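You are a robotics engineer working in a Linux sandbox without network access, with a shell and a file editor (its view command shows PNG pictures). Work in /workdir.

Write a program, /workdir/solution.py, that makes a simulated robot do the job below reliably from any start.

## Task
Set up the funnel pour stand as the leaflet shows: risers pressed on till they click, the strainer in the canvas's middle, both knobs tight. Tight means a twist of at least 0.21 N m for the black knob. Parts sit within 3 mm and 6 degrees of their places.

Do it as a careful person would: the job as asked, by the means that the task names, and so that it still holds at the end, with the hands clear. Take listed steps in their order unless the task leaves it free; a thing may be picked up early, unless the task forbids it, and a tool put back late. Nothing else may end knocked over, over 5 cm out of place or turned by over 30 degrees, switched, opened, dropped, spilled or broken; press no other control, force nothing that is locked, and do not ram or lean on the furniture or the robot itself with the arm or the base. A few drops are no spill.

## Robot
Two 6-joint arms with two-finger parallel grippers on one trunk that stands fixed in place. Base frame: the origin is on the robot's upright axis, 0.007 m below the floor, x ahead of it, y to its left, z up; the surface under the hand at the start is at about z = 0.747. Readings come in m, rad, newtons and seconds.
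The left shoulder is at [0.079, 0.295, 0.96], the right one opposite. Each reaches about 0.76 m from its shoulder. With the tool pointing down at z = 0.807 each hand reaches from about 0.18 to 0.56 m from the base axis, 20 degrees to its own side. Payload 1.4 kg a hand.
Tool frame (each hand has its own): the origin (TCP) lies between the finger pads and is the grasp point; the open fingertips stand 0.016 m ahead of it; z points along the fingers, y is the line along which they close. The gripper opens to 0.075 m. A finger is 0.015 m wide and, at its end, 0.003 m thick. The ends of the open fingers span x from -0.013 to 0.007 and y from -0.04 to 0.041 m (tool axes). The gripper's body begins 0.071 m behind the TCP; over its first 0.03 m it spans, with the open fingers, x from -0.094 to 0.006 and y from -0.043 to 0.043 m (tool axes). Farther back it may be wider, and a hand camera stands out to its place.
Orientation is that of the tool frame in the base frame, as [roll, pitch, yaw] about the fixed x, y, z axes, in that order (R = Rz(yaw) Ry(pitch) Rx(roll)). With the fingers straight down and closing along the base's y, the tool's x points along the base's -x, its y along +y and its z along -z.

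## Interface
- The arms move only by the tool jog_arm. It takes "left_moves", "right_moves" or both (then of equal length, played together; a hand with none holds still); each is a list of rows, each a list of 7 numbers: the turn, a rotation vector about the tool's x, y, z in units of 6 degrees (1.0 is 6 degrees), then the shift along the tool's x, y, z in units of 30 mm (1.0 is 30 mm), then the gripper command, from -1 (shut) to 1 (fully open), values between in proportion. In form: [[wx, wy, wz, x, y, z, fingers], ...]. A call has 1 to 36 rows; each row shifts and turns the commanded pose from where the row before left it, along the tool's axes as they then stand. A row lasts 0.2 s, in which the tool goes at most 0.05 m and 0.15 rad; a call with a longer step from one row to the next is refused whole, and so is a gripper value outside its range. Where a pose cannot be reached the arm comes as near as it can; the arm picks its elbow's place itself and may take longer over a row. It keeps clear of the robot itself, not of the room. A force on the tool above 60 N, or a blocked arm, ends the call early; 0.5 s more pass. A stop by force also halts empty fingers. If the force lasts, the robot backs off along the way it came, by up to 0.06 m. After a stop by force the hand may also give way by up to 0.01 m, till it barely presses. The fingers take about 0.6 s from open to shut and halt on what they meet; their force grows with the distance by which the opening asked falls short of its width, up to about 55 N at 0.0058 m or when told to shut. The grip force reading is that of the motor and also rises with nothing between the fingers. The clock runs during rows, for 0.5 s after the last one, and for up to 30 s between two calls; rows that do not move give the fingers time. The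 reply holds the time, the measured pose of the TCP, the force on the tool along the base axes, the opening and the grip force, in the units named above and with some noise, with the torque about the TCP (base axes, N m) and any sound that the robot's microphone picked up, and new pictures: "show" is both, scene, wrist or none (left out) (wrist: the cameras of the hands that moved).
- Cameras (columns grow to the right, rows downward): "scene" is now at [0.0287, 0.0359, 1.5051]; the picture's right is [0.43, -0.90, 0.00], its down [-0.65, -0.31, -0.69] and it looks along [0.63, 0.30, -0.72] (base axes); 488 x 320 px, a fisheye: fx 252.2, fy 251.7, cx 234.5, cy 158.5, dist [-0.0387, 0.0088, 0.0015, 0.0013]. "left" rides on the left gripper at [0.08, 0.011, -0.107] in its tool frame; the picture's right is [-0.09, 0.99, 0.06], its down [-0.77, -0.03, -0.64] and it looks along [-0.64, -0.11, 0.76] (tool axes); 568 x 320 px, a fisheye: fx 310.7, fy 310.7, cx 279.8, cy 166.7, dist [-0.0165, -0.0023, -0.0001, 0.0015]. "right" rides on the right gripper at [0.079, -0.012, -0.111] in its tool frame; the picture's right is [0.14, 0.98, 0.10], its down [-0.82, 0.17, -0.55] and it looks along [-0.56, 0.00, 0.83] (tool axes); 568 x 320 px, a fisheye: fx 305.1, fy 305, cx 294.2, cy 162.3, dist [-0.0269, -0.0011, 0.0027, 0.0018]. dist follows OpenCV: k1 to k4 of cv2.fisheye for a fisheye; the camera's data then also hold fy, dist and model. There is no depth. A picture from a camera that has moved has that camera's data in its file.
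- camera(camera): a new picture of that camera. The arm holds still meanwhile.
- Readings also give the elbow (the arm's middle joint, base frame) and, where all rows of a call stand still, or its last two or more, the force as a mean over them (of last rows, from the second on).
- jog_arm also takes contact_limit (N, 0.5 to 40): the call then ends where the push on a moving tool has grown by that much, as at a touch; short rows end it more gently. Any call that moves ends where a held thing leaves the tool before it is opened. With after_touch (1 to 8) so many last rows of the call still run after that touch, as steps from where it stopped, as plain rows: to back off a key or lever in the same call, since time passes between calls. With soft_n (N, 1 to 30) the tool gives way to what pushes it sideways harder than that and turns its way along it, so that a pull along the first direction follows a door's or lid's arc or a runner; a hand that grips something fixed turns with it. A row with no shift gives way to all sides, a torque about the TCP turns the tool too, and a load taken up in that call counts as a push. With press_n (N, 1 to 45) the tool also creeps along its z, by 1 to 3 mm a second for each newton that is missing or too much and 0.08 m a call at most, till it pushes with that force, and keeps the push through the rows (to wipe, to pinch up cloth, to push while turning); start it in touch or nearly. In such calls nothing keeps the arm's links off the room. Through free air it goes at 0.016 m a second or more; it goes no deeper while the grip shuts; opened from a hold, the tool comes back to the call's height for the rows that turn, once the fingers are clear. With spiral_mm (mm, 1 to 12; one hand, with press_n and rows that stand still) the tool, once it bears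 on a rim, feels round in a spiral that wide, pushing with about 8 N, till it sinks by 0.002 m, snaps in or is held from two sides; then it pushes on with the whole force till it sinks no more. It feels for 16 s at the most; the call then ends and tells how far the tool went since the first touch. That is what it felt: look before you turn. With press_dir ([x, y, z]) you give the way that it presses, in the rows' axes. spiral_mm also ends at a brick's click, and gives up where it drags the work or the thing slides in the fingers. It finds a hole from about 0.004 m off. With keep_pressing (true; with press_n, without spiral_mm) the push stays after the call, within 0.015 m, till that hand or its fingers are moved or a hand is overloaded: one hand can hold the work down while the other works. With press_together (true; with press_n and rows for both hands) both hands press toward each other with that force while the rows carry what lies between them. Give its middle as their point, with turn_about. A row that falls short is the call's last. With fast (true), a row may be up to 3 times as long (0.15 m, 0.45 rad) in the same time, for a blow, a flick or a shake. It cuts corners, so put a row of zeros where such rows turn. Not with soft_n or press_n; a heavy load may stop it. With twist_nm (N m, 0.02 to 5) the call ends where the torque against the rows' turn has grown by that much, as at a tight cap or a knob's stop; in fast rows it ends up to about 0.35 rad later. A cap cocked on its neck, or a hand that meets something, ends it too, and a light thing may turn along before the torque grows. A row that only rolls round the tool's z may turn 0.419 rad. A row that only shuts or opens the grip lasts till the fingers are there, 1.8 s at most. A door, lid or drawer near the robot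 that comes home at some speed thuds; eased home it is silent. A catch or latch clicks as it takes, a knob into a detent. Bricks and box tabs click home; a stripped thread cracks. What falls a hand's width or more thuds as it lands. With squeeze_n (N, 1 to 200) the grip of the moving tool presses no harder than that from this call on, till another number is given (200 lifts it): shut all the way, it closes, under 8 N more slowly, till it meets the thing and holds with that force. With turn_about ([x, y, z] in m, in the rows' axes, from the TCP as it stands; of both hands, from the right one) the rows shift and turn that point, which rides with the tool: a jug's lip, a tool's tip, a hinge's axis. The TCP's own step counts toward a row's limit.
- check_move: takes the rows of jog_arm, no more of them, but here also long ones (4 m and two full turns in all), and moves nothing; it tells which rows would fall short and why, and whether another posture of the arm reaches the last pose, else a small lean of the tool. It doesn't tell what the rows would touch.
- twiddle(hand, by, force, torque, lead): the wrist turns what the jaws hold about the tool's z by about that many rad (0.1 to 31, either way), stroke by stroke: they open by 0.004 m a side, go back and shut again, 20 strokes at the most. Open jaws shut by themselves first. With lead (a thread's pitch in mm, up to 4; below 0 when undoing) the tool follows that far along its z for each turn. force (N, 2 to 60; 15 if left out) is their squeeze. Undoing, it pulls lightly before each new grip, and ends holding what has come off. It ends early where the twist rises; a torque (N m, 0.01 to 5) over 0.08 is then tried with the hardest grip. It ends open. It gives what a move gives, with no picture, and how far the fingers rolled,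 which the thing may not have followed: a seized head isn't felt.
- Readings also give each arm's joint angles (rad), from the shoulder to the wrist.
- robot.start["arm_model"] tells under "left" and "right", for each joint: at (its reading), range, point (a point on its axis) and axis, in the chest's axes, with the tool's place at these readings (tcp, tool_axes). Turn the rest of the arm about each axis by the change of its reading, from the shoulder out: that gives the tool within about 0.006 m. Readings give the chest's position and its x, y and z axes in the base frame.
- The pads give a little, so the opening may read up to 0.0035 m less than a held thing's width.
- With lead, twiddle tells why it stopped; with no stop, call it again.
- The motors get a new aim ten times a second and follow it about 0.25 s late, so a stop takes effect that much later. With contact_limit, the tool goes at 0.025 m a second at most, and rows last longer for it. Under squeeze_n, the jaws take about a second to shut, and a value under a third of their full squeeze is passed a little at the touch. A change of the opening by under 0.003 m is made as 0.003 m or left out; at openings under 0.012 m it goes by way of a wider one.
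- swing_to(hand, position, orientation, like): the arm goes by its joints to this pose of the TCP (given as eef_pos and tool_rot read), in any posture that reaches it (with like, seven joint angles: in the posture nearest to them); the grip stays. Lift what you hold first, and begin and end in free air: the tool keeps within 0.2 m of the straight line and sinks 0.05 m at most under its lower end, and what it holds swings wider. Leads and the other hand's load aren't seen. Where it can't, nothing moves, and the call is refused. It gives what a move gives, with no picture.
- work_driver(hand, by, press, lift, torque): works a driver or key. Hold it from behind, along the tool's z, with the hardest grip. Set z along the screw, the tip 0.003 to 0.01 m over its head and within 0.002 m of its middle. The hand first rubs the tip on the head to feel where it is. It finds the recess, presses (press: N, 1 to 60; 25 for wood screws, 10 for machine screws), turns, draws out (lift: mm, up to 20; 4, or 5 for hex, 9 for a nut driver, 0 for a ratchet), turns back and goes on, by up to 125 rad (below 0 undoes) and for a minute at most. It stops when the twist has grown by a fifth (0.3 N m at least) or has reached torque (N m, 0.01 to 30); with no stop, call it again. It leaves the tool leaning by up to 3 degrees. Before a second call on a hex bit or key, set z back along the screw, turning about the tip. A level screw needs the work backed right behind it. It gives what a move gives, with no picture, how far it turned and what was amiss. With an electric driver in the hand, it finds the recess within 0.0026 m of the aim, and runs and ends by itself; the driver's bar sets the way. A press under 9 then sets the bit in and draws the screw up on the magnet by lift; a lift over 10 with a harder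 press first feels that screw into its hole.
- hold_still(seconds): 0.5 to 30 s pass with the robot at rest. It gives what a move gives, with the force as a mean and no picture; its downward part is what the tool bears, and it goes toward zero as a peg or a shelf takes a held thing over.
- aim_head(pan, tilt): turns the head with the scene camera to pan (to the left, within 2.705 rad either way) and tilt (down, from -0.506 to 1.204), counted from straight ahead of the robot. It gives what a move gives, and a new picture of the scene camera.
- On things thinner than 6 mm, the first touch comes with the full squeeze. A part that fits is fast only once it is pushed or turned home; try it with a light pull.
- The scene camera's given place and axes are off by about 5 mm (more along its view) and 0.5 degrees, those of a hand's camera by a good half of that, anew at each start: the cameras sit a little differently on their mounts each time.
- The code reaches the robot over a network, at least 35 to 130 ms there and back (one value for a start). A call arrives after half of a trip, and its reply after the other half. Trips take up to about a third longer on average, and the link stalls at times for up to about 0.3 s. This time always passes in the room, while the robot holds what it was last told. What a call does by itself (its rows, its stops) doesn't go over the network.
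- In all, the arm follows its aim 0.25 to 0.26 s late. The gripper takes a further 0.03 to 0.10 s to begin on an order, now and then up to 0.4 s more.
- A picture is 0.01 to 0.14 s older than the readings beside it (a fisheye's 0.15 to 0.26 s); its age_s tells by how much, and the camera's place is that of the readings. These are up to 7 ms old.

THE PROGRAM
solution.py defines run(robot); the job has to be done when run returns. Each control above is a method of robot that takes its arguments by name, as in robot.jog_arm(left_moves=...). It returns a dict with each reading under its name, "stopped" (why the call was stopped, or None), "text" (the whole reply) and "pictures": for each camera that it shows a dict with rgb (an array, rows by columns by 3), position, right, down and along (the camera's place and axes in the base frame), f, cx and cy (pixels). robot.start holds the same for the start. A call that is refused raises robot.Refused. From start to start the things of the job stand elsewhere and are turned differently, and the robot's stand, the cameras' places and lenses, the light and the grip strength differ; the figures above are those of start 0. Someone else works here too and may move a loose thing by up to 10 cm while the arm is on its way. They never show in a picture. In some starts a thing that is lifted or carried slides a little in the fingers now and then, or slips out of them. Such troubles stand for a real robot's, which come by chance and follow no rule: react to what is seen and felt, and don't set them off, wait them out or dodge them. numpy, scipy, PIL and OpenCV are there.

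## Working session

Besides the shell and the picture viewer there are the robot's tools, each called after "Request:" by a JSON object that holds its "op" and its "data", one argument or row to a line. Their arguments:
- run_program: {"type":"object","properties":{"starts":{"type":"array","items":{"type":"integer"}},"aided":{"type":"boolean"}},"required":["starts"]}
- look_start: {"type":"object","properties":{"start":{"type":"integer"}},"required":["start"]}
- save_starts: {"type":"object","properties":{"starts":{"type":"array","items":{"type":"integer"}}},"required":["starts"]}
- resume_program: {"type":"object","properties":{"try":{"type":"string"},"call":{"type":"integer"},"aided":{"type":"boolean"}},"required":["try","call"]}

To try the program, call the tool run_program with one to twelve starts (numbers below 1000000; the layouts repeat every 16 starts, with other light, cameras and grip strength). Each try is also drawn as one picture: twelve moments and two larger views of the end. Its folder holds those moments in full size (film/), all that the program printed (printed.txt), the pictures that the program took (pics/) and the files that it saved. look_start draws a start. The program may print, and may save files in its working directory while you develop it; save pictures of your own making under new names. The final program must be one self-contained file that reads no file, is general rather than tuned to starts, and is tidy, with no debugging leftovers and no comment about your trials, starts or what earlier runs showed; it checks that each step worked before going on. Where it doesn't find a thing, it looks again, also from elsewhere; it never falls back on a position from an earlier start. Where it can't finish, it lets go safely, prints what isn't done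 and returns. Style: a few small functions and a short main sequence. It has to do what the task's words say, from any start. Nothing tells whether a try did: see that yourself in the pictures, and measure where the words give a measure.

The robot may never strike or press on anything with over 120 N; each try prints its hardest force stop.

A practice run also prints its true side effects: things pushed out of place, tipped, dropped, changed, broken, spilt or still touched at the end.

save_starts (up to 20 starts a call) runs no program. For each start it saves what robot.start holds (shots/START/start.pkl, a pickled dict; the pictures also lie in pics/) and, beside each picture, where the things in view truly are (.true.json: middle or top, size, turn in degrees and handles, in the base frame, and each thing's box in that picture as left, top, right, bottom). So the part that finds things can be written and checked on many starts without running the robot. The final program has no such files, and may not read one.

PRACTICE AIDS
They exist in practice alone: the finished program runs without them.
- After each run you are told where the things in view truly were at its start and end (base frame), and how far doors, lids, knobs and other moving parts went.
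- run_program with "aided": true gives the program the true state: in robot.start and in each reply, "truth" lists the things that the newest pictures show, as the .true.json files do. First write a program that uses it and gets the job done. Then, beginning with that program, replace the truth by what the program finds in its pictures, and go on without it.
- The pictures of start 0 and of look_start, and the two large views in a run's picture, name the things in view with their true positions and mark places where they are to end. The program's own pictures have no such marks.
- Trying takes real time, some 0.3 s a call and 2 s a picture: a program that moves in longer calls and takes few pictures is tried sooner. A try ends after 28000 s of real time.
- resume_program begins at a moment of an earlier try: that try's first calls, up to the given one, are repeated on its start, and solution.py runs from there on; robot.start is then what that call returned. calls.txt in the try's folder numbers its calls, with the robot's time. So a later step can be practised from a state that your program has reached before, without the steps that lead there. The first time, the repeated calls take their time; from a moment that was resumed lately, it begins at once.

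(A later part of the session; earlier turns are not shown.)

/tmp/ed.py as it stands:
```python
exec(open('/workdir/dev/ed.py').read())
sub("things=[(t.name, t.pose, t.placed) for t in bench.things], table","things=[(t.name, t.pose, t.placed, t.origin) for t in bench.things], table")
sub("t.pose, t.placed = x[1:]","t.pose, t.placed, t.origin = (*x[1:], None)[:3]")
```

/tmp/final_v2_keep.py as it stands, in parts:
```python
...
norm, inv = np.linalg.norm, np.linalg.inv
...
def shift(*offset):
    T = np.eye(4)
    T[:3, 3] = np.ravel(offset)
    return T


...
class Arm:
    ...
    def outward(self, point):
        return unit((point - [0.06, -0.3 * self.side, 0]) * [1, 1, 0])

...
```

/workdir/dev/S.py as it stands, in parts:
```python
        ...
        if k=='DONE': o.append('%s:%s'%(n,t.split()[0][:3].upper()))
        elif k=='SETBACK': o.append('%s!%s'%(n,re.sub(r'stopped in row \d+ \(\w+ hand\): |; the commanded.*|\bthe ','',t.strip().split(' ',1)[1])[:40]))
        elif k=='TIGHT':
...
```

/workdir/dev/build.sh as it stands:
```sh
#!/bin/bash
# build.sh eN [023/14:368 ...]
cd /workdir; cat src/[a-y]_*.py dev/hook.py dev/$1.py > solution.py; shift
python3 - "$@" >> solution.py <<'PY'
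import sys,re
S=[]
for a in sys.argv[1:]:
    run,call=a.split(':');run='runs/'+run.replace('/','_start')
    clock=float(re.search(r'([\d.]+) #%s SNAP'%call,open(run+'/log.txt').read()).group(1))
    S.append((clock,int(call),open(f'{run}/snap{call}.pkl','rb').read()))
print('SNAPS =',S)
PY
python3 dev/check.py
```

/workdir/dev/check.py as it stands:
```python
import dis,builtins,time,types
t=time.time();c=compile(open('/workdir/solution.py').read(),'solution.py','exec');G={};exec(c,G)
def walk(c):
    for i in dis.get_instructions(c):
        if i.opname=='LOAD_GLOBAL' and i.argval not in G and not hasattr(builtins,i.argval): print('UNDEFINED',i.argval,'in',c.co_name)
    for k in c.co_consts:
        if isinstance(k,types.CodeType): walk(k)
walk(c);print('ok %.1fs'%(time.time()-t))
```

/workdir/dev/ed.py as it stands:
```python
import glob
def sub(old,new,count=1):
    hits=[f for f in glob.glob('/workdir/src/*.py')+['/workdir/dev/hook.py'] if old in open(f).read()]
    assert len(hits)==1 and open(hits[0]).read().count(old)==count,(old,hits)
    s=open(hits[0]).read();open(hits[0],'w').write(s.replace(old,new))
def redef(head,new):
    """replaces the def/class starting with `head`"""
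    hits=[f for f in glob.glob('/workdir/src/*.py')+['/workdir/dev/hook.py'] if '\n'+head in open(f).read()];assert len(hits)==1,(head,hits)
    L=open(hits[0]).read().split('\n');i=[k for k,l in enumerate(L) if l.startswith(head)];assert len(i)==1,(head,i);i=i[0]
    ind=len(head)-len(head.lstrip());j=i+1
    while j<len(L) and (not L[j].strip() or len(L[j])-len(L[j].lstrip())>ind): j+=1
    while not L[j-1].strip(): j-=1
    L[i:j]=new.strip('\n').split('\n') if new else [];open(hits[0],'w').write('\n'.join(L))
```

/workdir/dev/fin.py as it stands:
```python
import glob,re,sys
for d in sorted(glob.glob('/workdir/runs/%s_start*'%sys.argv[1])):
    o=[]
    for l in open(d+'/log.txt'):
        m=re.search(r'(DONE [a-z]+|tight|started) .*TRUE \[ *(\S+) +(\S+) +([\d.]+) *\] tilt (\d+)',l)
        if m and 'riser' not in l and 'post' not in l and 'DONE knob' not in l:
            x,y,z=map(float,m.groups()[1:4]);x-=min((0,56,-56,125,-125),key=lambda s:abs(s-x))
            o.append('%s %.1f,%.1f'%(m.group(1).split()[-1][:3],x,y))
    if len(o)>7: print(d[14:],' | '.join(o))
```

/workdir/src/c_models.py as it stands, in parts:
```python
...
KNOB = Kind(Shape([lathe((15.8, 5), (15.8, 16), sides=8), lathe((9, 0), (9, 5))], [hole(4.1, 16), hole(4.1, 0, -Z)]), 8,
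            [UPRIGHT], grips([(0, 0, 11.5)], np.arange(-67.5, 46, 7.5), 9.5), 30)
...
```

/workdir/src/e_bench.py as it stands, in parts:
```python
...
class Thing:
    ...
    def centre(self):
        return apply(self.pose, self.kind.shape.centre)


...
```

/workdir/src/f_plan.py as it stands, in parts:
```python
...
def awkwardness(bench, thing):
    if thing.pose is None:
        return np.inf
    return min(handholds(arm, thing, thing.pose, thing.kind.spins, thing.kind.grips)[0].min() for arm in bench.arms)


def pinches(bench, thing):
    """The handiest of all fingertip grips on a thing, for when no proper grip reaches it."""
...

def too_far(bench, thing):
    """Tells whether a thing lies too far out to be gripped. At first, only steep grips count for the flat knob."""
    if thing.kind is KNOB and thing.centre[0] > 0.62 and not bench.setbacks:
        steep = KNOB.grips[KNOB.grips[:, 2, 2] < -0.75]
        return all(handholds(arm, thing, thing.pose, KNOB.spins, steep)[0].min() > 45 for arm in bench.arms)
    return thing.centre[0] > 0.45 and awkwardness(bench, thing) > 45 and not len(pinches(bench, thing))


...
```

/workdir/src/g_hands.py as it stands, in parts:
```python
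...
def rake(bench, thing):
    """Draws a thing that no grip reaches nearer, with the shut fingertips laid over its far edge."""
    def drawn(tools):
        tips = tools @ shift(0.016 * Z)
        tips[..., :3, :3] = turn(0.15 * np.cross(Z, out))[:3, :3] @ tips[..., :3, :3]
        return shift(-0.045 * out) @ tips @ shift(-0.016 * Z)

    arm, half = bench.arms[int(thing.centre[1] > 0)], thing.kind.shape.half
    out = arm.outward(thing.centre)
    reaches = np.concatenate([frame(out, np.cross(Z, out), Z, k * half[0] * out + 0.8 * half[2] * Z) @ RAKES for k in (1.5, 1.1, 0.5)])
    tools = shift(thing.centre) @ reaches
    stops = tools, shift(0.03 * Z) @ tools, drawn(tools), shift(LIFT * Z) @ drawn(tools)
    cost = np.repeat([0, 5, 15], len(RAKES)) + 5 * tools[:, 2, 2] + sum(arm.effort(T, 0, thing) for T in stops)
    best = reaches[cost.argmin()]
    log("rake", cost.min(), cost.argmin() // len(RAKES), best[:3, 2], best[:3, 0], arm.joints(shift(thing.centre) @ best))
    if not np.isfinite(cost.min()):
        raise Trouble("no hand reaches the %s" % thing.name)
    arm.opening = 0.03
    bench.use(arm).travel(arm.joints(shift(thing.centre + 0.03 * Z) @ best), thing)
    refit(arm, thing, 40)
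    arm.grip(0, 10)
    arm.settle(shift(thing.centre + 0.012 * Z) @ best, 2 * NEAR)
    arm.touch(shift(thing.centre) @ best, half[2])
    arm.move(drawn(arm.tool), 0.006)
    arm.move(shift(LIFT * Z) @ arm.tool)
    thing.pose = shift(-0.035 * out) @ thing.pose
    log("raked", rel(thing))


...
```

```bash
cd /workdir && python3 - <<'EOF'
exec(open('dev/ed.py').read())
redef("def too_far(",'''
def overreach(thing):
    """By how much a thing lies beyond where a steep hand gets to."""
    return norm(abs(thing.centre[:2]) - [0.06, 0.3]) - 0.665


def too_far(bench, thing):
    """Tells whether a thing lies too far out to be gripped. The flat knob is best taken with a steep hand."""
    if thing.kind is KNOB and overreach(thing) > 0 and not bench.setbacks:
        return True
    return thing.centre[0] > 0.45 and awkwardness(bench, thing) > 45 and not len(pinches(bench, thing))
''')
sub("return shift(-0.045 * out) @ tips","return shift(-stroke * out) @ tips")
sub("    out = arm.outward(thing.centre)\n","    out, stroke = arm.outward(thing.centre), np.clip(overreach(thing) + 0.025, 0.03, 0.045)\n")
sub("shift(-0.035 * out) @ thing.pose","shift((0.01 - stroke) * out) @ thing.pose")
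EOF
cat dev/late.py dev/mid.py dev/full.py; ls dev; grep -h "SNAP knob" runs/075_start15[14]/log.txt runs/072_start135/log.txt
```

```text
STEPS = STEPS[3:]
run = wrap(run)
STATE['until'] = 1650
run = wrap(run)
STATE['until'] = 5600
run = wrap(run)
L.sh
R.sh
S.py
a5.py
a6.py
armdata.pkl
armdata2.pkl
armdata2.py
armfit.py
armfit2.py
armfit3.py
base0.py
bl.py
blk.py
build.sh
cal.pkl
caldata.py
calfit.py
canv.py
carry.py
check.py
clear.py
crops.py
cv.py
data.py
decoy.py
det.py
det0.pkl
det1.pkl
det10.pkl
det11.pkl
det12.pkl
det13.pkl
det14.pkl
det15.pkl
det2.pkl
det3.pkl
det4.pkl
det5.pkl
det6.pkl
det7.pkl
det8.pkl
det9.pkl
dl.py
e1.py
e10.py
e11.py
e12.py
e13.py
e14.py
e15.py
e16.py
e17.py
e18.py
e19.py
e2.py
e3.py
e4.py
e5.py
e6.py
e7.py
e8.py
e9.py
ed.py
elb.py
elb2.py
er.py
far.py
far2.py
fh.py
fin.py
fitfinger.py
fitpan.py
fitpan2.py
fitparts.py
full.py
fun.py
hook.py
hyst.py
jq.py
l3.py
late.py
leads.py
meet.py
mid.py
mont.py
moved.py
pan.py
par.sh
pics.py
plotsteps.py
rd.py
reach.py
replay.py
rt.py
scenes.pkl
selfc.py
selfc2.py
short.py
show.py
sim.py
sim1.py
simbase.py
strip.py
strip_subs.py
stud.py
t3.py
t4.py
t5.py
t6.py
tail.py
tight.py
top.py
tp.py
tr.py
unsnap.py
vz.py
why.py
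2169.8 #1196 SNAP knob
3172.2 #1732 SNAP knob
1897.7 #1075 SNAP knob
2476.4 #1390 SNAP knob
1808.4 #1000 SNAP knob
2753.3 #1528 SNAP knob
```

```bash
cd /workdir && for d in runs/06[67]_start* runs/07[025]_start*; do grep "SETBACK" $d/log.txt | sed 's/.*SETBACK //; s/stopped in row [0-9]* ([a-z]* hand): //; s/; the commanded.*//' | cut -c1-70 | sort -u | sed "s/$/ | $(basename $d | sed 's/_start/\//')/"; done | sort | awk -F' \\| ' '{a[$1]=a[$1]" "$2} END{for(k in a) print k":"a[k]}' | sort
```

```text
sed: -e expression #1, char 14: unknown option to 's'
sed: -e expression #1, char 14: unknown option to 's'
sed: -e expression #1, char 14: unknown option to 's'
sed: -e expression #1, char 14: unknown option to 's'
sed: -e expression #1, char 14: unknown option to 's'
sed: -e expression #1, char 14: unknown option to 's'
sed: -e expression #1, char 14: unknown option to 's'
sed: -e expression #1, char 14: unknown option to 's'
sed: -e expression #1, char 14: unknown option to 's'
sed: -e expression #1, char 14: unknown option to 's'
sed: -e expression #1, char 14: unknown option to 's'
sed: -e expression #1, char 14: unknown option to 's'
sed: -e expression #1, char 15: unknown option to 's'
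sed: -e expression #1, char 15: unknown option to 's'
sed: -e expression #1, char 15: unknown option to 's'
sed: -e expression #1, char 15: unknown option to 's'
sed: -e expression #1, char 15: unknown option to 's'
sed: -e expression #1, char 15: unknown option to 's'
sed: -e expression #1, char 15: unknown option to 's'
sed: -e expression #1, char 15: unknown option to 's'
sed: -e expression #1, char 15: unknown option to 's'
sed: -e expression #1, char 15: unknown option to 's'
sed: -e expression #1, char 15: unknown option to 's'
sed: -e expression #1, char 15: unknown option to 's'
sed: -e expression #1, char 15: unknown option to 's'
sed: -e expression #1, char 15: unknown option to 's'
sed: -e expression #1, char 15: unknown option to 's'
sed: -e expression #1, char 15: unknown option to 's'
sed: -e expression #1, char 15: unknown option to 's'
sed: -e expression #1, char 15: unknown option to 's'
sed: -e expression #1, char 15: unknown option to 's'
sed: -e expression #1, char 15: unknown option to 's'
sed: -e expression #1, char 15: unknown option to 's'
sed: -e expression #1, char 15: unknown option to 's'
sed: -e expression #1, char 15: unknown option to 's'
sed: -e expression #1, char 15: unknown option to 's'
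sed: -e expression #1, char 15: unknown option to 's'
sed: -e expression #1, char 15: unknown option to 's'
sed: -e expression #1, char 15: unknown option to 's'
sed: -e expression #1, char 15: unknown option to 's'
sed: -e expression #1, char 15: unknown option to 's'
sed: -e expression #1, char 15: unknown option to 's'
sed: -e expression #1, char 15: unknown option to 's'
sed: -e expression #1, char 15: unknown option to 's'
sed: -e expression #1, char 15: unknown option to 's'
sed: -e expression #1, char 15: unknown option to 's'
sed: -e expression #1, char 15: unknown option to 's'
sed: -e expression #1, char 15: unknown option to 's'
sed: -e expression #1, char 15: unknown option to 's'
sed: -e expression #1, char 15: unknown option to 's'
sed: -e expression #1, char 15: unknown option to 's'
sed: -e expression #1, char 15: unknown option to 's'
```

```bash
cd /workdir && cat > dev/sb.sh <<'EOF'
#!/bin/bash
cd /workdir/runs
for d in "$@"; do grep "SETBACK" $d/log.txt | sed 's/.*SETBACK //; s/stopped in row [0-9]* ([a-z]* hand): //; s/; the commanded.*//' | cut -c1-70 | sort | uniq -c | awk -v s=${d#*start} '{n=$1;$1="";print $0" | "s(n>1?"x"n:"")}'; done | sort | awk -F' \\| ' '{a[$1]=a[$1]" "$2} END{for(k in a) print k":"a[k]}' | sort
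EOF
bash dev/sb.sh $(cd runs; ls -d 06[67]_start* 07[025]_start*)
```

```text
awk: cmd. line:1: error: attempt to use non-function `s' in function call
awk: cmd. line:1: error: attempt to use non-function `s' in function call
awk: cmd. line:1: error: attempt to use non-function `s' in function call
awk: cmd. line:1: error: attempt to use non-function `s' in function call
awk: cmd. line:1: error: attempt to use non-function `s' in function call
awk: cmd. line:1: error: attempt to use non-function `s' in function call
awk: cmd. line:1: error: attempt to use non-function `s' in function call
awk: cmd. line:1: error: attempt to use non-function `s' in function call
awk: cmd. line:1: error: attempt to use non-function `s' in function call
awk: cmd. line:1: error: attempt to use non-function `s' in function call
awk: cmd. line:1: error: attempt to use non-function `s' in function call
awk: cmd. line:1: error: attempt to use non-function `s' in function call
awk: cmd. line:1: error: attempt to use non-function `s' in function call
awk: cmd. line:1: error: attempt to use non-function `s' in function call
awk: cmd. line:1: error: attempt to use non-function `s' in function call
awk: cmd. line:1: error: attempt to use non-function `s' in function call
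awk: cmd. line:1: error: attempt to use non-function `s' in function call
awk: cmd. line:1: error: attempt to use non-function `s' in function call
awk: cmd. line:1: error: attempt to use non-function `s' in function call
awk: cmd. line:1: error: attempt to use non-function `s' in function call
awk: cmd. line:1: error: attempt to use non-function `s' in function call
awk: cmd. line:1: error: attempt to use non-function `s' in function call
awk: cmd. line:1: error: attempt to use non-function `s' in function call
awk: cmd. line:1: error: attempt to use non-function `s' in function call
awk: cmd. line:1: error: attempt to use non-function `s' in function call
awk: cmd. line:1: error: attempt to use non-function `s' in function call
awk: cmd. line:1: error: attempt to use non-function `s' in function call
awk: cmd. line:1: error: attempt to use non-function `s' in function call
awk: cmd. line:1: error: attempt to use non-function `s' in function call
awk: cmd. line:1: error: attempt to use non-function `s' in function call
awk: cmd. line:1: error: attempt to use non-function `s' in function call
awk: cmd. line:1: error: attempt to use non-function `s' in function call
awk: cmd. line:1: error: attempt to use non-function `s' in function call
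awk: cmd. line:1: error: attempt to use non-function `s' in function call
awk: cmd. line:1: error: attempt to use non-function `s' in function call
awk: cmd. line:1: error: attempt to use non-function `s' in function call
awk: cmd. line:1: error: attempt to use non-function `s' in function call
awk: cmd. line:1: error: attempt to use non-function `s' in function call
awk: cmd. line:1: error: attempt to use non-function `s' in function call
awk: cmd. line:1: error: attempt to use non-function `s' in function call
awk: cmd. line:1: error: attempt to use non-function `s' in function call
awk: cmd. line:1: error: attempt to use non-function `s' in function call
awk: cmd. line:1: error: attempt to use non-function `s' in function call
awk: cmd. line:1: error: attempt to use non-function `s' in function call
awk: cmd. line:1: error: attempt to use non-function `s' in function call
awk: cmd. line:1: error: attempt to use non-function `s' in function call
awk: cmd. line:1: error: attempt to use non-function `s' in function call
awk: cmd. line:1: error: attempt to use non-function `s' in function call
awk: cmd. line:1: error: attempt to use non-function `s' in function call
awk: cmd. line:1: error: attempt to use non-function `s' in function call
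awk: cmd. line:1: error: attempt to use non-function `s' in function call
awk: cmd. line:1: error: attempt to use non-function `s' in function call
```

```bash
cd /workdir && sed -i 's/"s(n>1/" s "" (n>1/' dev/sb.sh && bash dev/sb.sh $(cd runs; ls -d 06[67]_start* 07[025]_start*) 2>&1 | head -50
```

```text
 bridge the held thing left the tool: 135 152
 canvas the canvas doesn't get over its place: 114
 canvas the canvas doesn't leave the fingers: 105x2 114x4
 canvas the fingers missed the canvas: 130
 canvas the held thing left the tool: 64x2
 first knob: 105
 knob no hand can bring the knob to its place: 138x2 151x7 154
 knob the held thing left the tool: 74
 knob the knob isn't to be found: 138x6
 knob the knob isn't where it was seen: 138
 post the held thing left the tool: 130 138
 post the post doesn't go in: 151
 post the post isn't where it was seen: 152 70
 post the post lies the other way round: 121
 purple funnel the purple funnel doesn't get over its place: 105
 riser the fingers missed the riser: 151 153 67
 riser the held thing left the tool: 105
 riser the riser doesn't go in: 106
 riser the riser isn't where it was seen: 109 121 122 124 153 156 158 70x6 75 77
 riser the stand isn't where it was seen: 105
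 strainer the hand doesn't get to the strainer: 127
 white funnel no hand can bring the white funnel to its place: 64x4
 white funnel the white funnel isn't to be found: 153x7 64x3
 white funnel the white funnel isn't where it was seen: 103 135 153
```

```bash
cd /workdir && bash dev/build.sh full && df -h /workdir | tail -1
```

```text
ok 1.5s
/dev/vda        252G   30G   52G  37% /
```

Request:
{"op": "run_program", "data": {
  "starts": [153,163,164,165,166,167,168,169,170,183,185,186],
  "aided": true
}}

```text
start 153: the program ran to its end; ended at 5347 s after 2644 calls; force stops 0; side effects: rig nut0 is still touched; picture: runs/076_start153/film.png
truly, at the start (base frame, m): drip pan middle [0.556, 0.032, 0.762], turned -74.0 degrees; primed canvas middle [0.593, 0.34, 0.79], turned -156.0 degrees; pink strainer middle [0.401, -0.441, 0.758], turned -81.0 degrees; square post middle [0.463, 0.3, 0.755], turned 87.0 degrees; square post middle [0.395, 0.299, 0.755], turned 106.0 degrees; oak bridge middle [0.347, 0.065, 0.764], turned 103.0 degrees; purple funnel middle [0.358, -0.301, 0.778], turned -23.0 degrees; white funnel middle [0.509, -0.437, 0.778], turned 74.0 degrees; teal funnel middle [0.362, -0.221, 0.778], turned -125.0 degrees; yellow riser middle [0.35, -0.408, 0.76], turned -69.0 degrees; yellow riser middle [0.675, -0.198, 0.76], turned -55.0 degrees; yellow riser middle [0.512, -0.226, 0.76], turned -175.0 degrees; yellow riser middle [0.434, -0.305, 0.76], turned -136.0 degrees; black knob middle [0.682, -0.4, 0.753], turned 32.0 degrees; black knob middle [0.392, -0.132, 0.753], turned -111.0 degrees; wooden trestle middle [0.368, 0.067, 0.752], turned -65.0 degrees
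truly, at the end (base frame, m): drip pan middle [0.552, 0.031, 0.762], turned -75.0 degrees; primed canvas middle [0.552, 0.031, 0.792], turned -166.0 degrees; pink strainer middle [0.551, 0.031, 0.813], turned -75.0 degrees; square post middle [0.584, -0.09, 0.824], turned 14.0 degrees; square post middle [0.52, 0.152, 0.824], turned -75.0 degrees; oak bridge middle [0.551, 0.031, 0.884], turned 105.0 degrees; purple funnel middle [0.358, -0.301, 0.778], turned -23.0 degrees; white funnel middle [0.509, -0.437, 0.778], turned 74.0 degrees; teal funnel middle [0.362, -0.221, 0.778], turned -125.0 degrees; yellow riser middle [0.5, 0.061, 0.773], turned 140.0 degrees; yellow riser middle [0.522, -0.02, 0.773], turned -64.0 degrees; black knob middle [0.098, 0.035, 0.148], turned 86.0 degrees; black knob middle [0.584, -0.09, 0.901], turned 26.0 degrees; white box lid flap middle [0.359, 0.829, 0.746], turned to 0.0 degrees (shut 90.0, open 0.0)
truly, parts that move: white box lid flap turns from 90 (shut) to 0 (open) degrees: 0 at the start, 0 to 0 on the way, 0 at the end
Not finished: the knob isn't in its place. Not in place: purple funnel, teal funnel, white funnel, knob.

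start 163: the program ran to its end; ended at 3469 s after 2023 calls; force stops 0; side effects: none; picture: runs/076_start163/film.png
truly, at the start (base frame, m): drip pan middle [0.42, 0.065, 0.758], turned -91.0 degrees; primed canvas middle [0.39, 0.366, 0.786], turned 74.0 degrees; pink strainer middle [0.333, -0.188, 0.753], turned 27.0 degrees; square post middle [0.276, 0.373, 0.751], turned 85.0 degrees; square post middle [0.326, 0.339, 0.751], turned 93.0 degrees; oak bridge middle [0.27, 0.049, 0.76], turned 90.0 degrees; purple funnel middle [0.353, -0.327, 0.774], turned 63.0 degrees; white funnel middle [0.39, -0.224, 0.755], turned 119.0 degrees; teal funnel middle [0.287, -0.41, 0.774], turned -154.0 degrees; yellow riser middle [0.264, -0.163, 0.756], turned 139.0 degrees; yellow riser middle [0.547, -0.182, 0.756], turned -159.0 degrees; yellow riser middle [0.264, -0.326, 0.756], turned -143.0 degrees; yellow riser middle [0.439, -0.393, 0.756], turned -80.0 degrees; black knob middle [0.238, -0.245, 0.749], turned 111.0 degrees; black knob middle [0.6, -0.343, 0.749], turned 137.0 degrees; funnel stand middle [0.47, -0.226, 0.759], turned -56.0 degrees
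truly, at the end (base frame, m): drip pan middle [0.42, 0.065, 0.758], turned -91.0 degrees; primed canvas middle [0.419, 0.064, 0.787], turned -2.0 degrees; pink strainer middle [0.42, 0.065, 0.808], turned -125.0 degrees; square post middle [0.423, 0.19, 0.819], turned -93.0 degrees; square post middle [0.418, -0.061, 0.819], turned 88.0 degrees; oak bridge middle [0.421, 0.065, 0.879], turned 89.0 degrees; purple funnel middle [0.423, 0.121, 0.889], turned -176.0 degrees; white funnel middle [0.421, 0.065, 0.889], turned 34.0 degrees; teal funnel middle [0.42, 0.01, 0.889], turned 104.0 degrees; yellow riser middle [0.461, 0.022, 0.768], turned -110.0 degrees; black knob middle [0.424, 0.19, 0.892], turned -126.0 degrees; black knob middle [0.419, -0.061, 0.892], turned -51.0 degrees; wooden rest middle [0.396, 0.361, 0.766], turned -105.0 degrees; white box lid flap middle [0.344, 0.86, 0.742], turned to 0.0 degrees (shut 90.0, open 0.0)
truly, parts that move: white box lid flap turns from 90 (shut) to 0 (open) degrees: 0 at the start, 0 to 0 on the way, 0 at the end
The stand is set up.

start 164: the program ran to its end; ended at 3298 s after 1753 calls; force stops 0; side effects: none; picture: runs/076_start164/film.png
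truly, at the start (base frame, m): drip pan middle [0.543, -0.017, 0.75], turned 83.0 degrees; primed canvas middle [0.704, 0.252, 0.778], turned -161.0 degrees; pink strainer middle [0.307, -0.466, 0.746], turned -124.0 degrees; square post middle [0.363, 0.271, 0.743], turned 63.0 degrees; square post middle [0.486, 0.334, 0.743], turned 70.0 degrees; oak bridge middle [0.376, -0.089, 0.752], turned -78.0 degrees; purple funnel middle [0.624, -0.238, 0.766], turned -16.0 degrees; white funnel middle [0.467, -0.29, 0.766], turned 77.0 degrees; teal funnel middle [0.694, -0.446, 0.766], turned -32.0 degrees; yellow riser middle [0.34, -0.362, 0.748], turned -14.0 degrees; yellow riser middle [0.375, -0.471, 0.748], turned 127.0 degrees; yellow riser middle [0.649, -0.344, 0.748], turned -115.0 degrees; yellow riser middle [0.363, -0.271, 0.748], turned -116.0 degrees; black knob middle [0.457, -0.21, 0.741], turned 65.0 degrees; black knob middle [0.42, -0.352, 0.741], turned 145.0 degrees; wooden trestle middle [0.373, -0.072, 0.74], turned -85.0 degrees
truly, at the end (base frame, m): drip pan middle [0.542, -0.017, 0.75], turned 81.0 degrees; primed canvas middle [0.541, -0.016, 0.78], turned 171.0 degrees; pink strainer middle [0.541, -0.017, 0.801], turned -70.0 degrees; square post middle [0.523, -0.141, 0.812], turned 79.0 degrees; square post middle [0.561, 0.106, 0.812], turned -12.0 degrees; oak bridge middle [0.541, -0.017, 0.871], turned -99.0 degrees; purple funnel middle [0.532, -0.072, 0.881], turned 8.0 degrees; white funnel middle [0.542, -0.017, 0.881], turned 23.0 degrees; teal funnel middle [0.55, 0.04, 0.881], turned -113.0 degrees; black knob middle [0.523, -0.141, 0.884], turned -97.0 degrees; black knob middle [0.561, 0.106, 0.884], turned -163.0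 degrees
The stand is set up.

start 165: the program ran to its end; ended at 3092 s after 1730 calls; force stops 0; side effects: none; picture: runs/076_start165/film.png
truly, at the start (base frame, m): drip pan middle [0.45, 0.048, 0.752], turned -83.0 degrees; primed canvas middle [0.511, 0.386, 0.78], turned 164.0 degrees; pink strainer middle [0.346, -0.363, 0.748], turned -39.0 degrees; square post middle [0.224, 0.36, 0.745], turned 76.0 degrees; square post middle [0.348, 0.323, 0.745], turned 47.0 degrees; oak bridge middle [0.276, 0.05, 0.754], turned 94.0 degrees; purple funnel middle [0.252, -0.397, 0.768], turned -138.0 degrees; white funnel middle [0.224, -0.216, 0.768], turned 18.0 degrees; teal funnel middle [0.581, -0.231, 0.768], turned 170.0 degrees; yellow riser middle [0.332, -0.298, 0.75], turned 49.0 degrees; yellow riser middle [0.204, -0.013, 0.75], turned 64.0 degrees; yellow riser middle [0.203, -0.306, 0.75], turned -150.0 degrees; yellow riser middle [0.331, -0.167, 0.75], turned 153.0 degrees; black knob middle [0.257, -0.141, 0.743], turned -47.0 degrees; black knob middle [0.193, -0.105, 0.743], turned 54.0 degrees; wooden trestle middle [0.273, 0.068, 0.742], turned -91.0 degrees
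truly, at the end (base frame, m): drip pan middle [0.451, 0.048, 0.752], turned -83.0 degrees; primed canvas middle [0.452, 0.047, 0.782], turned 97.0 degrees; pink strainer middle [0.451, 0.048, 0.803], turned 170.0 degrees; square post middle [0.434, 0.173, 0.814], turned -83.0 degrees; square post middle [0.465, -0.076, 0.814], turned 95.0 degrees; oak bridge middle [0.45, 0.048, 0.874], turned 97.0 degrees; purple funnel middle [0.443, 0.103, 0.884], turned 103.0 degrees; white funnel middle [0.449, 0.049, 0.884], turned -127.0 degrees; teal funnel middle [0.456, -0.008, 0.884], turned -159.0 degrees; black knob middle [0.464, -0.076, 0.887], turned 39.0 degrees; black knob middle [0.433, 0.173, 0.887], turned 12.0 degrees; wooden rest middle [0.498, 0.377, 0.76], turned -104.0 degrees; white box lid flap middle [0.334, 0.86, 0.736], turned to 0.0 degrees (shut 90.0, open 0.0)
truly, parts that move: white box lid flap turns from 90 (shut) to 0 (open) degrees: 0 at the start, 0 to 0 on the way, 0 at the end
The stand is set up.

start 166: the program ran to its end; ended at 3160 s after 1748 calls; force stops 0; side effects: none; picture: runs/076_start166/film.png
truly, at the start (base frame, m): drip pan middle [0.497, 0.251, 0.755], turned -73.0 degrees; primed canvas middle [0.429, 0.474, 0.783], turned 162.0 degrees; pink strainer middle [0.337, 0.159, 0.751], turned 151.0 degrees; square post middle [0.255, 0.431, 0.748], turned 124.0 degrees; square post middle [0.327, 0.46, 0.748], turned 106.0 degrees; oak bridge middle [0.242, 0.217, 0.757], turned 96.0 degrees; purple funnel middle [0.432, -0.133, 0.771], turned 145.0 degrees; white funnel middle [0.303, -0.143, 0.771], turned 90.0 degrees; teal funnel middle [0.319, 0.26, 0.771], turned -114.0 degrees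; yellow riser middle [0.499, -0.251, 0.753], turned -39.0 degrees; yellow riser middle [0.269, 0.014, 0.753], turned -21.0 degrees; yellow riser middle [0.345, -0.058, 0.753], turned 179.0 degrees; yellow riser middle [0.645, -0.116, 0.753], turned 125.0 degrees; black knob middle [0.346, -0.214, 0.746], turned 57.0 degrees; black knob middle [0.627, -0.218, 0.746], turned 22.0 degrees; wooden trestle middle [0.23, 0.219, 0.745], turned -82.0 degrees
truly, at the end (base frame, m): drip pan middle [0.497, 0.251, 0.755], turned -73.0 degrees; primed canvas middle [0.498, 0.252, 0.785], turned 107.0 degrees; pink strainer middle [0.498, 0.253, 0.806], turned -84.0 degrees; square post middle [0.534, 0.132, 0.817], turned 15.0 degrees; square post middle [0.461, 0.371, 0.817], turned -75.0 degrees; oak bridge middle [0.499, 0.251, 0.876], turned 107.0 degrees; purple funnel middle [0.482, 0.305, 0.886], turned 136.0 degrees; white funnel middle [0.5, 0.25, 0.886], turned 150.0 degrees; teal funnel middle [0.516, 0.197, 0.886], turned -43.0 degrees; black knob middle [0.534, 0.132, 0.889], turned 30.0 degrees; black knob middle [0.461, 0.371, 0.889], turned 118.0 degrees; wooden rest middle [0.419, 0.475, 0.763], turned -89.0 degrees; wooden trestle middle [0.23, 0.219, 0.745], turned -82.0 degrees
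The stand is set up.

start 167: the program ran to its end; ended at 3708 s after 2111 calls; force stops 0; side effects: none; picture: runs/076_start167/film.png
truly, at the start (base frame, m): drip pan middle [0.558, -0.061, 0.757], turned -79.0 degrees; primed canvas middle [0.666, 0.205, 0.785], turned 89.0 degrees; pink strainer middle [0.35, -0.337, 0.753], turned -108.0 degrees; square post middle [0.418, 0.196, 0.75], turned 93.0 degrees; square post middle [0.531, 0.243, 0.75], turned 71.0 degrees; oak bridge middle [0.373, -0.093, 0.759], turned 96.0 degrees; purple funnel middle [0.516, -0.508, 0.773], turned -156.0 degrees; white funnel middle [0.726, -0.514, 0.773], turned 167.0 degrees; teal funnel middle [0.513, -0.421, 0.773], turned 135.0 degrees; yellow riser middle [0.485, -0.35, 0.755], turned 63.0 degrees; yellow riser middle [0.418, -0.521, 0.755], turned -104.0 degrees; yellow riser middle [0.69, -0.257, 0.755], turned 108.0 degrees; yellow riser middle [0.44, -0.25, 0.755], turned -90.0 degrees; black knob middle [0.762, -0.432, 0.748], turned -148.0 degrees; black knob middle [0.426, -0.336, 0.748], turned -18.0 degrees
truly, at the end (base frame, m): drip pan middle [0.557, -0.061, 0.757], turned -79.0 degrees; primed canvas middle [0.558, -0.061, 0.787], turned 101.0 degrees; pink strainer middle [0.558, -0.061, 0.808], turned 150.0 degrees; square post middle [0.581, -0.183, 0.819], turned 8.0 degrees; square post middle [0.534, 0.062, 0.819], turned -81.0 degrees; oak bridge middle [0.558, -0.061, 0.878], turned 101.0 degrees; purple funnel middle [0.547, -0.005, 0.888], turned 171.0 degrees; white funnel middle [0.558, -0.06, 0.888], turned -131.0 degrees; teal funnel middle [0.568, -0.116, 0.888], turned 173.0 degrees; black knob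 middle [0.534, 0.062, 0.891], turned -36.0 degrees; black knob middle [0.581, -0.183, 0.891], turned 17.0 degrees
The stand is set up.

start 168: the program ran to its end; ended at 3509 s after 1968 calls; force stops 0; side effects: none; picture: runs/076_start168/film.png
truly, at the start (base frame, m): drip pan middle [0.538, -0.104, 0.761], turned -88.0 degrees; primed canvas middle [0.577, 0.169, 0.789], turned 61.0 degrees; pink strainer middle [0.262, -0.434, 0.757], turned -8.0 degrees; square post middle [0.345, 0.198, 0.754], turned 72.0 degrees; square post middle [0.454, 0.172, 0.754], turned 44.0 degrees; oak bridge middle [0.36, -0.025, 0.763], turned 90.0 degrees; purple funnel middle [0.635, -0.41, 0.777], turned -163.0 degrees; white funnel middle [0.329, -0.442, 0.777], turned -25.0 degrees; teal funnel middle [0.433, -0.563, 0.777], turned 68.0 degrees; yellow riser middle [0.463, -0.305, 0.759], turned -171.0 degrees; yellow riser middle [0.317, -0.326, 0.759], turned -103.0 degrees; yellow riser middle [0.297, -0.228, 0.759], turned -160.0 degrees; yellow riser middle [0.38, -0.499, 0.759], turned -92.0 degrees; black knob middle [0.267, -0.532, 0.752], turned -85.0 degrees; black knob middle [0.615, -0.476, 0.752], turned -141.0 degrees; wooden trestle middle [0.367, -0.044, 0.751], turned -88.0 degrees
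truly, at the end (base frame, m): drip pan middle [0.537, -0.104, 0.761], turned -89.0 degrees; primed canvas middle [0.537, -0.103, 0.791], turned 91.0 degrees; pink strainer middle [0.537, -0.103, 0.812], turned -104.0 degrees; square post middle [0.534, 0.021, 0.823], turned -88.0 degrees; square post middle [0.541, -0.229, 0.823], turned 89.0 degrees; oak bridge middle [0.537, -0.105, 0.882], turned 91.0 degrees; purple funnel middle [0.536, -0.048, 0.892], turned -126.0 degrees; white funnel middle [0.538, -0.104, 0.892], turned -155.0 degrees; teal funnel middle [0.539, -0.161, 0.892], turned -161.0 degrees; yellow riser middle [0.581, -0.145, 0.772], turned -60.0 degrees; yellow riser middle [0.497, -0.147, 0.772], turned 67.0 degrees; yellow riser middle [0.494, -0.063, 0.772], turned -104.0 degrees; black knob middle [0.541, -0.229, 0.895], turned 161.0 degrees; black knob middle [0.534, 0.021, 0.895], turned -71.0 degrees; white box right lid wing middle [0.422, 0.805, 0.745], turned to 0.0 degrees (shut 90.0, open 0.0)
truly, parts that move: white box right lid wing turns from 90 (shut) to 0 (open) degrees: 0 at the start, 0 to 0 on the way, 0 at the end
The stand is set up.

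start 169: the program ran to its end; ended at 3945 s after 2206 calls; force stops 0; side effects: none; picture: runs/076_start169/film.png
truly, at the start (base frame, m): drip pan middle [0.556, 0.032, 0.762], turned -74.0 degrees; primed canvas middle [0.593, 0.34, 0.79], turned -156.0 degrees; pink strainer middle [0.401, -0.441, 0.758], turned -81.0 degrees; square post middle [0.463, 0.3, 0.755], turned 87.0 degrees; square post middle [0.395, 0.299, 0.755], turned 106.0 degrees; oak bridge middle [0.347, 0.065, 0.764], turned 103.0 degrees; purple funnel middle [0.358, -0.301, 0.778], turned -23.0 degrees; white funnel middle [0.509, -0.437, 0.778], turned 74.0 degrees; teal funnel middle [0.362, -0.221, 0.778], turned -125.0 degrees; yellow riser middle [0.35, -0.408, 0.76], turned -69.0 degrees; yellow riser middle [0.675, -0.198, 0.76], turned -55.0 degrees; yellow riser middle [0.512, -0.226, 0.76], turned -175.0 degrees; yellow riser middle [0.434, -0.305, 0.76], turned -136.0 degrees; black knob middle [0.682, -0.4, 0.753], turned 32.0 degrees; black knob middle [0.392, -0.132, 0.753], turned -111.0 degrees; funnel stand middle [0.61, -0.257, 0.763], turned -76.0 degrees
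truly, at the end (base frame, m): drip pan middle [0.556, 0.032, 0.762], turned -74.0 degrees; primed canvas middle [0.557, 0.031, 0.792], turned -165.0 degrees; pink strainer middle [0.558, 0.032, 0.813], turned -69.0 degrees; square post middle [0.522, 0.152, 0.824], turned -76.0 degrees; square post middle [0.589, -0.088, 0.824], turned -77.0 degrees; oak bridge middle [0.556, 0.032, 0.883], turned 105.0 degrees; purple funnel middle [0.541, 0.086, 0.893], turned 138.0 degrees; white funnel middle [0.557, 0.033, 0.893], turned 72.0 degrees; teal funnel middle [0.571, -0.022, 0.893], turned -30.0 degrees; black knob middle [0.522, 0.152, 0.896], turned 104.0 degrees; black knob middle [0.589, -0.088, 0.896], turned 21.0 degrees; white box lid flap middle [0.359, 0.829, 0.746], turned to 0.0 degrees (shut 90.0, open 0.0)
truly, parts that move: white box lid flap turns from 90 (shut) to 0 (open) degrees: 0 at the start, 0 to 0 on the way, 0 at the end
The stand is set up.

start 170: the program ran to its end; ended at 3423 s after 1843 calls; force stops 0; side effects: none; picture: runs/076_start170/film.png
truly, at the start (base frame, m): drip pan middle [0.562, 0.045, 0.763], turned -77.0 degrees; primed canvas middle [0.524, 0.308, 0.791], turned 154.0 degrees; pink strainer middle [0.361, -0.388, 0.759], turned 162.0 degrees; square post middle [0.293, 0.295, 0.756], turned 88.0 degrees; square post middle [0.372, 0.342, 0.756], turned 78.0 degrees; oak bridge middle [0.34, 0.035, 0.765], turned 102.0 degrees; purple funnel middle [0.467, -0.296, 0.779], turned 180.0 degrees; white funnel middle [0.479, -0.376, 0.779], turned -49.0 degrees; teal funnel middle [0.704, -0.355, 0.779], turned 154.0 degrees; yellow riser middle [0.67, -0.213, 0.761], turned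 55.0 degrees; yellow riser middle [0.351, -0.223, 0.761], turned -176.0 degrees; yellow riser middle [0.458, -0.206, 0.761], turned -100.0 degrees; yellow riser middle [0.412, -0.24, 0.761], turned 44.0 degrees; black knob middle [0.533, -0.382, 0.754], turned -92.0 degrees; black knob middle [0.775, -0.248, 0.754], turned 174.0 degrees; wooden trestle middle [0.328, 0.023, 0.753], turned -93.0 degrees
truly, at the end (base frame, m): drip pan middle [0.545, 0.042, 0.763], turned -94.0 degrees; primed canvas middle [0.546, 0.042, 0.793], turned 86.0 degrees; pink strainer middle [0.547, 0.041, 0.814], turned 115.0 degrees; square post middle [0.555, 0.167, 0.825], turned -96.0 degrees; square post middle [0.536, -0.083, 0.825], turned -7.0 degrees; oak bridge middle [0.546, 0.041, 0.884], turned 86.0 degrees; purple funnel middle [0.551, 0.097, 0.894], turned 180.0 degrees; white funnel middle [0.546, 0.041, 0.894], turned -9.0 degrees; teal funnel middle [0.542, -0.014, 0.894], turned -157.0 degrees; black knob middle [0.536, -0.083, 0.897], turned 3.0 degrees; black knob middle [0.555, 0.167, 0.897], turned -36.0 degrees; white box lid flap middle [0.332, 0.824, 0.747], turned to 0.0 degrees (shut 90.0, open 0.0)
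truly, parts that move: white box lid flap turns from 90 (shut) to 0 (open) degrees: 0 at the start, 0 to 0 on the way, 0 at the end; white box right lid wing turns from 90 (shut) to 0 (open) degrees: 0 at the start, 0 to 0 on the way, 0 at the end; white box lid turns from 90 (shut) to 0 (open) degrees: 0 at the start, 0 to 0 on the way, 0 at the end
The stand is set up.

start 183: the program ran to its end; ended at 3387 s after 1855 calls; force stops 0; side effects: none; picture: runs/076_start183/film.png
truly, at the start (base frame, m): drip pan middle [0.558, -0.061, 0.757], turned -79.0 degrees; primed canvas middle [0.666, 0.205, 0.785], turned 89.0 degrees; pink strainer middle [0.35, -0.337, 0.753], turned -108.0 degrees; square post middle [0.418, 0.196, 0.75], turned 93.0 degrees; square post middle [0.531, 0.243, 0.75], turned 71.0 degrees; oak bridge middle [0.373, -0.093, 0.759], turned 96.0 degrees; purple funnel middle [0.516, -0.508, 0.773], turned -156.0 degrees; white funnel middle [0.726, -0.514, 0.773], turned 167.0 degrees; teal funnel middle [0.513, -0.421, 0.773], turned 135.0 degrees; yellow riser middle [0.485, -0.35, 0.755], turned 63.0 degrees; yellow riser middle [0.418, -0.521, 0.755], turned -104.0 degrees; yellow riser middle [0.69, -0.257, 0.755], turned 108.0 degrees; yellow riser middle [0.44, -0.25, 0.755], turned -90.0 degrees; black knob middle [0.762, -0.432, 0.748], turned -148.0 degrees; black knob middle [0.426, -0.336, 0.748], turned -18.0 degrees; wooden trestle middle [0.365, -0.104, 0.747], turned -95.0 degrees
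truly, at the end (base frame, m): drip pan middle [0.558, -0.061, 0.757], turned -79.0 degrees; primed canvas middle [0.559, -0.061, 0.787], turned 101.0 degrees; pink strainer middle [0.559, -0.06, 0.808], turned 154.0 degrees; square post middle [0.583, -0.184, 0.819], turned 9.0 degrees; square post middle [0.534, 0.062, 0.819], turned -81.0 degrees; oak bridge middle [0.558, -0.06, 0.878], turned 102.0 degrees; purple funnel middle [0.548, -0.005, 0.888], turned 177.0 degrees; white funnel middle [0.559, -0.06, 0.888], turned -109.0 degrees; teal funnel middle [0.569, -0.116, 0.888], turned 173.0 degrees; yellow riser middle [0.525, -0.11, 0.768], turned 128.0 degrees; black knob middle [0.534, 0.062, 0.891], turned 17.0 degrees; black knob middle [0.583, -0.184, 0.891], turned 61.0 degrees
The stand is set up.

start 185: the program ran to its end; ended at 3660 s after 2041 calls; force stops 0; side effects: none; picture: runs/076_start185/film.png
truly, at the start (base frame, m): drip pan middle [0.556, 0.032, 0.762], turned -74.0 degrees; primed canvas middle [0.593, 0.34, 0.79], turned -156.0 degrees; pink strainer middle [0.401, -0.441, 0.758], turned -81.0 degrees; square post middle [0.463, 0.3, 0.755], turned 87.0 degrees; square post middle [0.395, 0.299, 0.755], turned 106.0 degrees; oak bridge middle [0.347, 0.065, 0.764], turned 103.0 degrees; purple funnel middle [0.358, -0.301, 0.778], turned -23.0 degrees; white funnel middle [0.509, -0.437, 0.778], turned 74.0 degrees; teal funnel middle [0.362, -0.221, 0.778], turned -125.0 degrees; yellow riser middle [0.35, -0.408, 0.76], turned -69.0 degrees; yellow riser middle [0.675, -0.198, 0.76], turned -55.0 degrees; yellow riser middle [0.512, -0.226, 0.76], turned -175.0 degrees; yellow riser middle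 [0.434, -0.305, 0.76], turned -136.0 degrees; black knob middle [0.682, -0.4, 0.753], turned 32.0 degrees; black knob middle [0.392, -0.132, 0.753], turned -111.0 degrees; wooden trestle middle [0.368, 0.067, 0.752], turned -65.0 degrees
truly, at the end (base frame, m): drip pan middle [0.556, 0.032, 0.762], turned -74.0 degrees; primed canvas middle [0.555, 0.031, 0.792], turned -164.0 degrees; pink strainer middle [0.555, 0.033, 0.813], turned -80.0 degrees; square post middle [0.522, 0.153, 0.824], turned -77.0 degrees; square post middle [0.589, -0.088, 0.824], turned 13.0 degrees; oak bridge middle [0.556, 0.033, 0.883], turned 106.0 degrees; purple funnel middle [0.542, 0.086, 0.893], turned 128.0 degrees; white funnel middle [0.556, 0.033, 0.893], turned 72.0 degrees; teal funnel middle [0.572, -0.022, 0.893], turned -18.0 degrees; black knob middle [0.522, 0.153, 0.896], turned -156.0 degrees; black knob middle [0.589, -0.088, 0.896], turned -70.0 degrees; white box lid flap middle [0.359, 0.829, 0.746], turned to 0.0 degrees (shut 90.0, open 0.0)
truly, parts that move: white box lid flap turns from 90 (shut) to 0 (open) degrees: 0 at the start, 0 to 0 on the way, 0 at the end
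The stand is set up.

start 186: the program ran to its end; ended at 3909 s after 2264 calls; force stops 0; side effects: none; picture: runs/076_start186/film.png
truly, at the start (base frame, m): drip pan middle [0.562, 0.045, 0.763], turned -77.0 degrees; primed canvas middle [0.524, 0.308, 0.791], turned 154.0 degrees; pink strainer middle [0.361, -0.388, 0.759], turned 162.0 degrees; square post middle [0.293, 0.295, 0.756], turned 88.0 degrees; square post middle [0.372, 0.342, 0.756], turned 78.0 degrees; oak bridge middle [0.34, 0.035, 0.765], turned 102.0 degrees; purple funnel middle [0.467, -0.296, 0.779], turned 180.0 degrees; white funnel middle [0.479, -0.376, 0.779], turned -49.0 degrees; teal funnel middle [0.704, -0.355, 0.779], turned 154.0 degrees; yellow riser middle [0.67, -0.213, 0.761], turned 55.0 degrees; yellow riser middle [0.351, -0.223, 0.761], turned -176.0 degrees; yellow riser middle [0.458, -0.206, 0.761], turned -100.0 degrees; yellow riser middle [0.412, -0.24, 0.761], turned 44.0 degrees; black knob middle [0.533, -0.382, 0.754], turned -92.0 degrees; black knob middle [0.775, -0.248, 0.754], turned 174.0 degrees; wooden trestle middle [0.328, 0.023, 0.753], turned -93.0 degrees
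truly, at the end (base frame, m): drip pan middle [0.563, 0.045, 0.763], turned -77.0 degrees; primed canvas middle [0.563, 0.044, 0.793], turned 103.0 degrees; pink strainer middle [0.563, 0.045, 0.814], turned 131.0 degrees; square post middle [0.535, 0.167, 0.825], turned -79.0 degrees; square post middle [0.59, -0.077, 0.825], turned 10.0 degrees; oak bridge middle [0.562, 0.046, 0.884], turned 103.0 degrees; purple funnel middle [0.55, 0.1, 0.894], turned -59.0 degrees; white funnel middle [0.561, 0.046, 0.894], turned 80.0 degrees; teal funnel middle [0.575, -0.01, 0.894], turned -148.0 degrees; black knob middle [0.59, -0.077, 0.897], turned 56.0 degrees; black knob middle [0.535, 0.167, 0.897], turned -84.0 degrees; white box lid flap middle [0.332, 0.824, 0.747], turned to 0.0 degrees (shut 90.0, open 0.0)
truly, parts that move: white box lid flap turns from 90 (shut) to 0 (open) degrees: 0 at the start, 0 to 0 on the way, 0 at the end; white box right lid wing turns from 90 (shut) to 0 (open) degrees: 0 at the start, 0 to 0 on the way, 0 at the end
The stand is set up.
```

```bash
cd /workdir; bash dev/sb.sh $(cd runs; ls -d 076_start*); python3 dev/fin.py 076; n=$(grep -n "SNAP bridge" runs/076_start153/log.txt | head -1 | cut -d: -f1); tail -n +$n runs/076_start153/log.txt | grep -E "SNAP|SETBACK|plan|rake|heard" | cut -c8- | tr -s ' ' | cut -c1-150 | head -30
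```

```text
 bridge the bridge doesn't go in: 169
 first knob: 170
 knob the fingers missed the knob: 170
 knob the held thing left the tool: 167
 knob the knob isn't to be found: 153x8
 post the held thing left the tool: 153 169
 post the post doesn't go in: 186
 post the post lies the other way round: 166x3
 riser the fingers missed the riser: 164x2
 riser the riser isn't where it was seen: 163 168 170
 strainer the strainer isn't where it was seen: 186
076_start163 can 1.0,-1.0 | str 0.0,0.0 | bri 1.0,0.0 | sta 0.0,-0.2 | tig 1.0,-0.8 | tig 0.0,-0.2 | pur 0.0,2.0 | whi 0.0,0.0 | tea -1.0,1.0
076_start164 can 1.0,0.1 | str 1.0,0.1 | bri -1.1,0.8 | sta -0.5,0.5 | tig -0.6,0.4 | tig -0.5,0.5 | pur 0.1,1.3 | whi 0.0,-0.0 | tea 1.5,1.0
076_start165 can -0.0,-0.0 | str -1.0,0.1 | bri -0.1,-1.0 | sta -2.0,1.0 | tig -2.1,-1.5 | tig -0.1,-0.2 | pur -0.3,0.9 | whi -1.1,-0.9 | tea 0.2,-1.9
076_start166 can -0.7,1.2 | str -0.7,1.2 | bri -1.0,0.3 | sta -1.3,0.9 | tig -0.3,0.7 | tig -0.4,0.6 | pur 0.0,1.4 | whi 1.5,1.6 | tea 1.2,2.4
076_start167 can 0.2,1.0 | str 0.2,1.0 | bri -1.2,-0.8 | sta -1.6,0.5 | tig -1.1,1.1 | tig -0.7,0.3 | pur -0.7,1.9 | whi -0.8,1.2 | tea 0.1,0.3
076_start168 can -1.0,-1.0 | str -1.0,-1.0 | bri -1.0,-1.0 | sta -2.9,2.9 | tig 0.0,2.2 | tig 0.0,0.8 | pur 0.0,-0.0 | whi 0.0,1.0 | tea 1.0,1.0
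076_start169 can 1.0,-0.3 | str 0.3,1.0 | bri 1.0,-0.3 | sta 0.4,-1.6 | tig -0.7,0.7 | tig -0.3,-0.4 | pur 0.2,1.4 | whi -0.7,1.2 | tea 0.0,-0.5
076_start170 can 0.2,1.0 | str 0.5,1.9 | bri 1.0,-0.3 | sta 0.6,-2.6 | tig 0.0,-2.0 | tig 0.3,0.7 | pur 1.7,2.2 | whi 0.9,1.1 | tea 0.1,0.9
076_start183 can 0.2,1.0 | str -0.8,1.2 | bri -0.8,1.2 | sta -0.7,0.3 | tig 0.7,-0.3 | tig 0.3,0.1 | pur -1.1,-0.1 | whi -0.8,1.2 | tea 0.1,0.3
076_start185 can 1.0,-0.3 | str -1.0,0.3 | bri 1.0,-0.3 | sta -0.6,-1.4 | tig -0.4,1.6 | tig -0.6,-1.4 | pur 0.2,1.4 | whi -1.0,0.3 | tea 0.3,0.5
076_start186 can 0.2,1.0 | str 0.2,1.0 | bri 1.2,0.7 | sta 1.1,-0.4 | tig 0.1,1.1 | tig -0.1,-1.1 | pur -0.5,-0.3 | whi -1.0,0.2 | tea 0.3,-0.7
#1120 SNAP bridge
#1123 plan knob take [0. 0.3] put [5.4 inf] total 5.886 spot 0 arm 0 grip 4 0.485 [ 0.4 -0.4 -0.8] [ 0.3 0.5 -0.8] [ 0.6 -0.1 0.9]
#1143 plan knob take [ 0. inf] put [5.4 inf] total 5.402 spot 0 arm 0 grip 4 0.000 [ 0.5 -0.4 -0.8] [ 0.3 0.5 -0.8] [ 0.6 -0.1 0.9]
#1143 SNAP holding knob
#1227 SNAP knob
#1230 plan knob take [4.2 inf] put [14.6 0.5] total 11.485 spot 12 arm 0 grip 4 4.171 [ 0.5 -0.3 -0.8] [ 0.4 0.4 -0.8] [0.4 0. 0.8]
#1251 plan knob take [ 0. inf] put [14.6 0.5] total 7.051 spot 12 arm 0 grip 16 0.000 [ 0.5 -0.4 -0.8] [ 0.6 0. -0.8] [0.4 0. 0.8]
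#1291 > jog_arm heard: thud, thud
#1362 SETBACK knob the knob isn't to be found
#1504 SETBACK knob the knob isn't to be found
#1646 SETBACK knob the knob isn't to be found
#1926 SETBACK knob the knob isn't to be found
#2068 SETBACK knob the knob isn't to be found
#2217 SETBACK knob the knob isn't to be found
#2496 SETBACK knob the knob isn't to be found
#2639 SETBACK knob the knob isn't to be found
```

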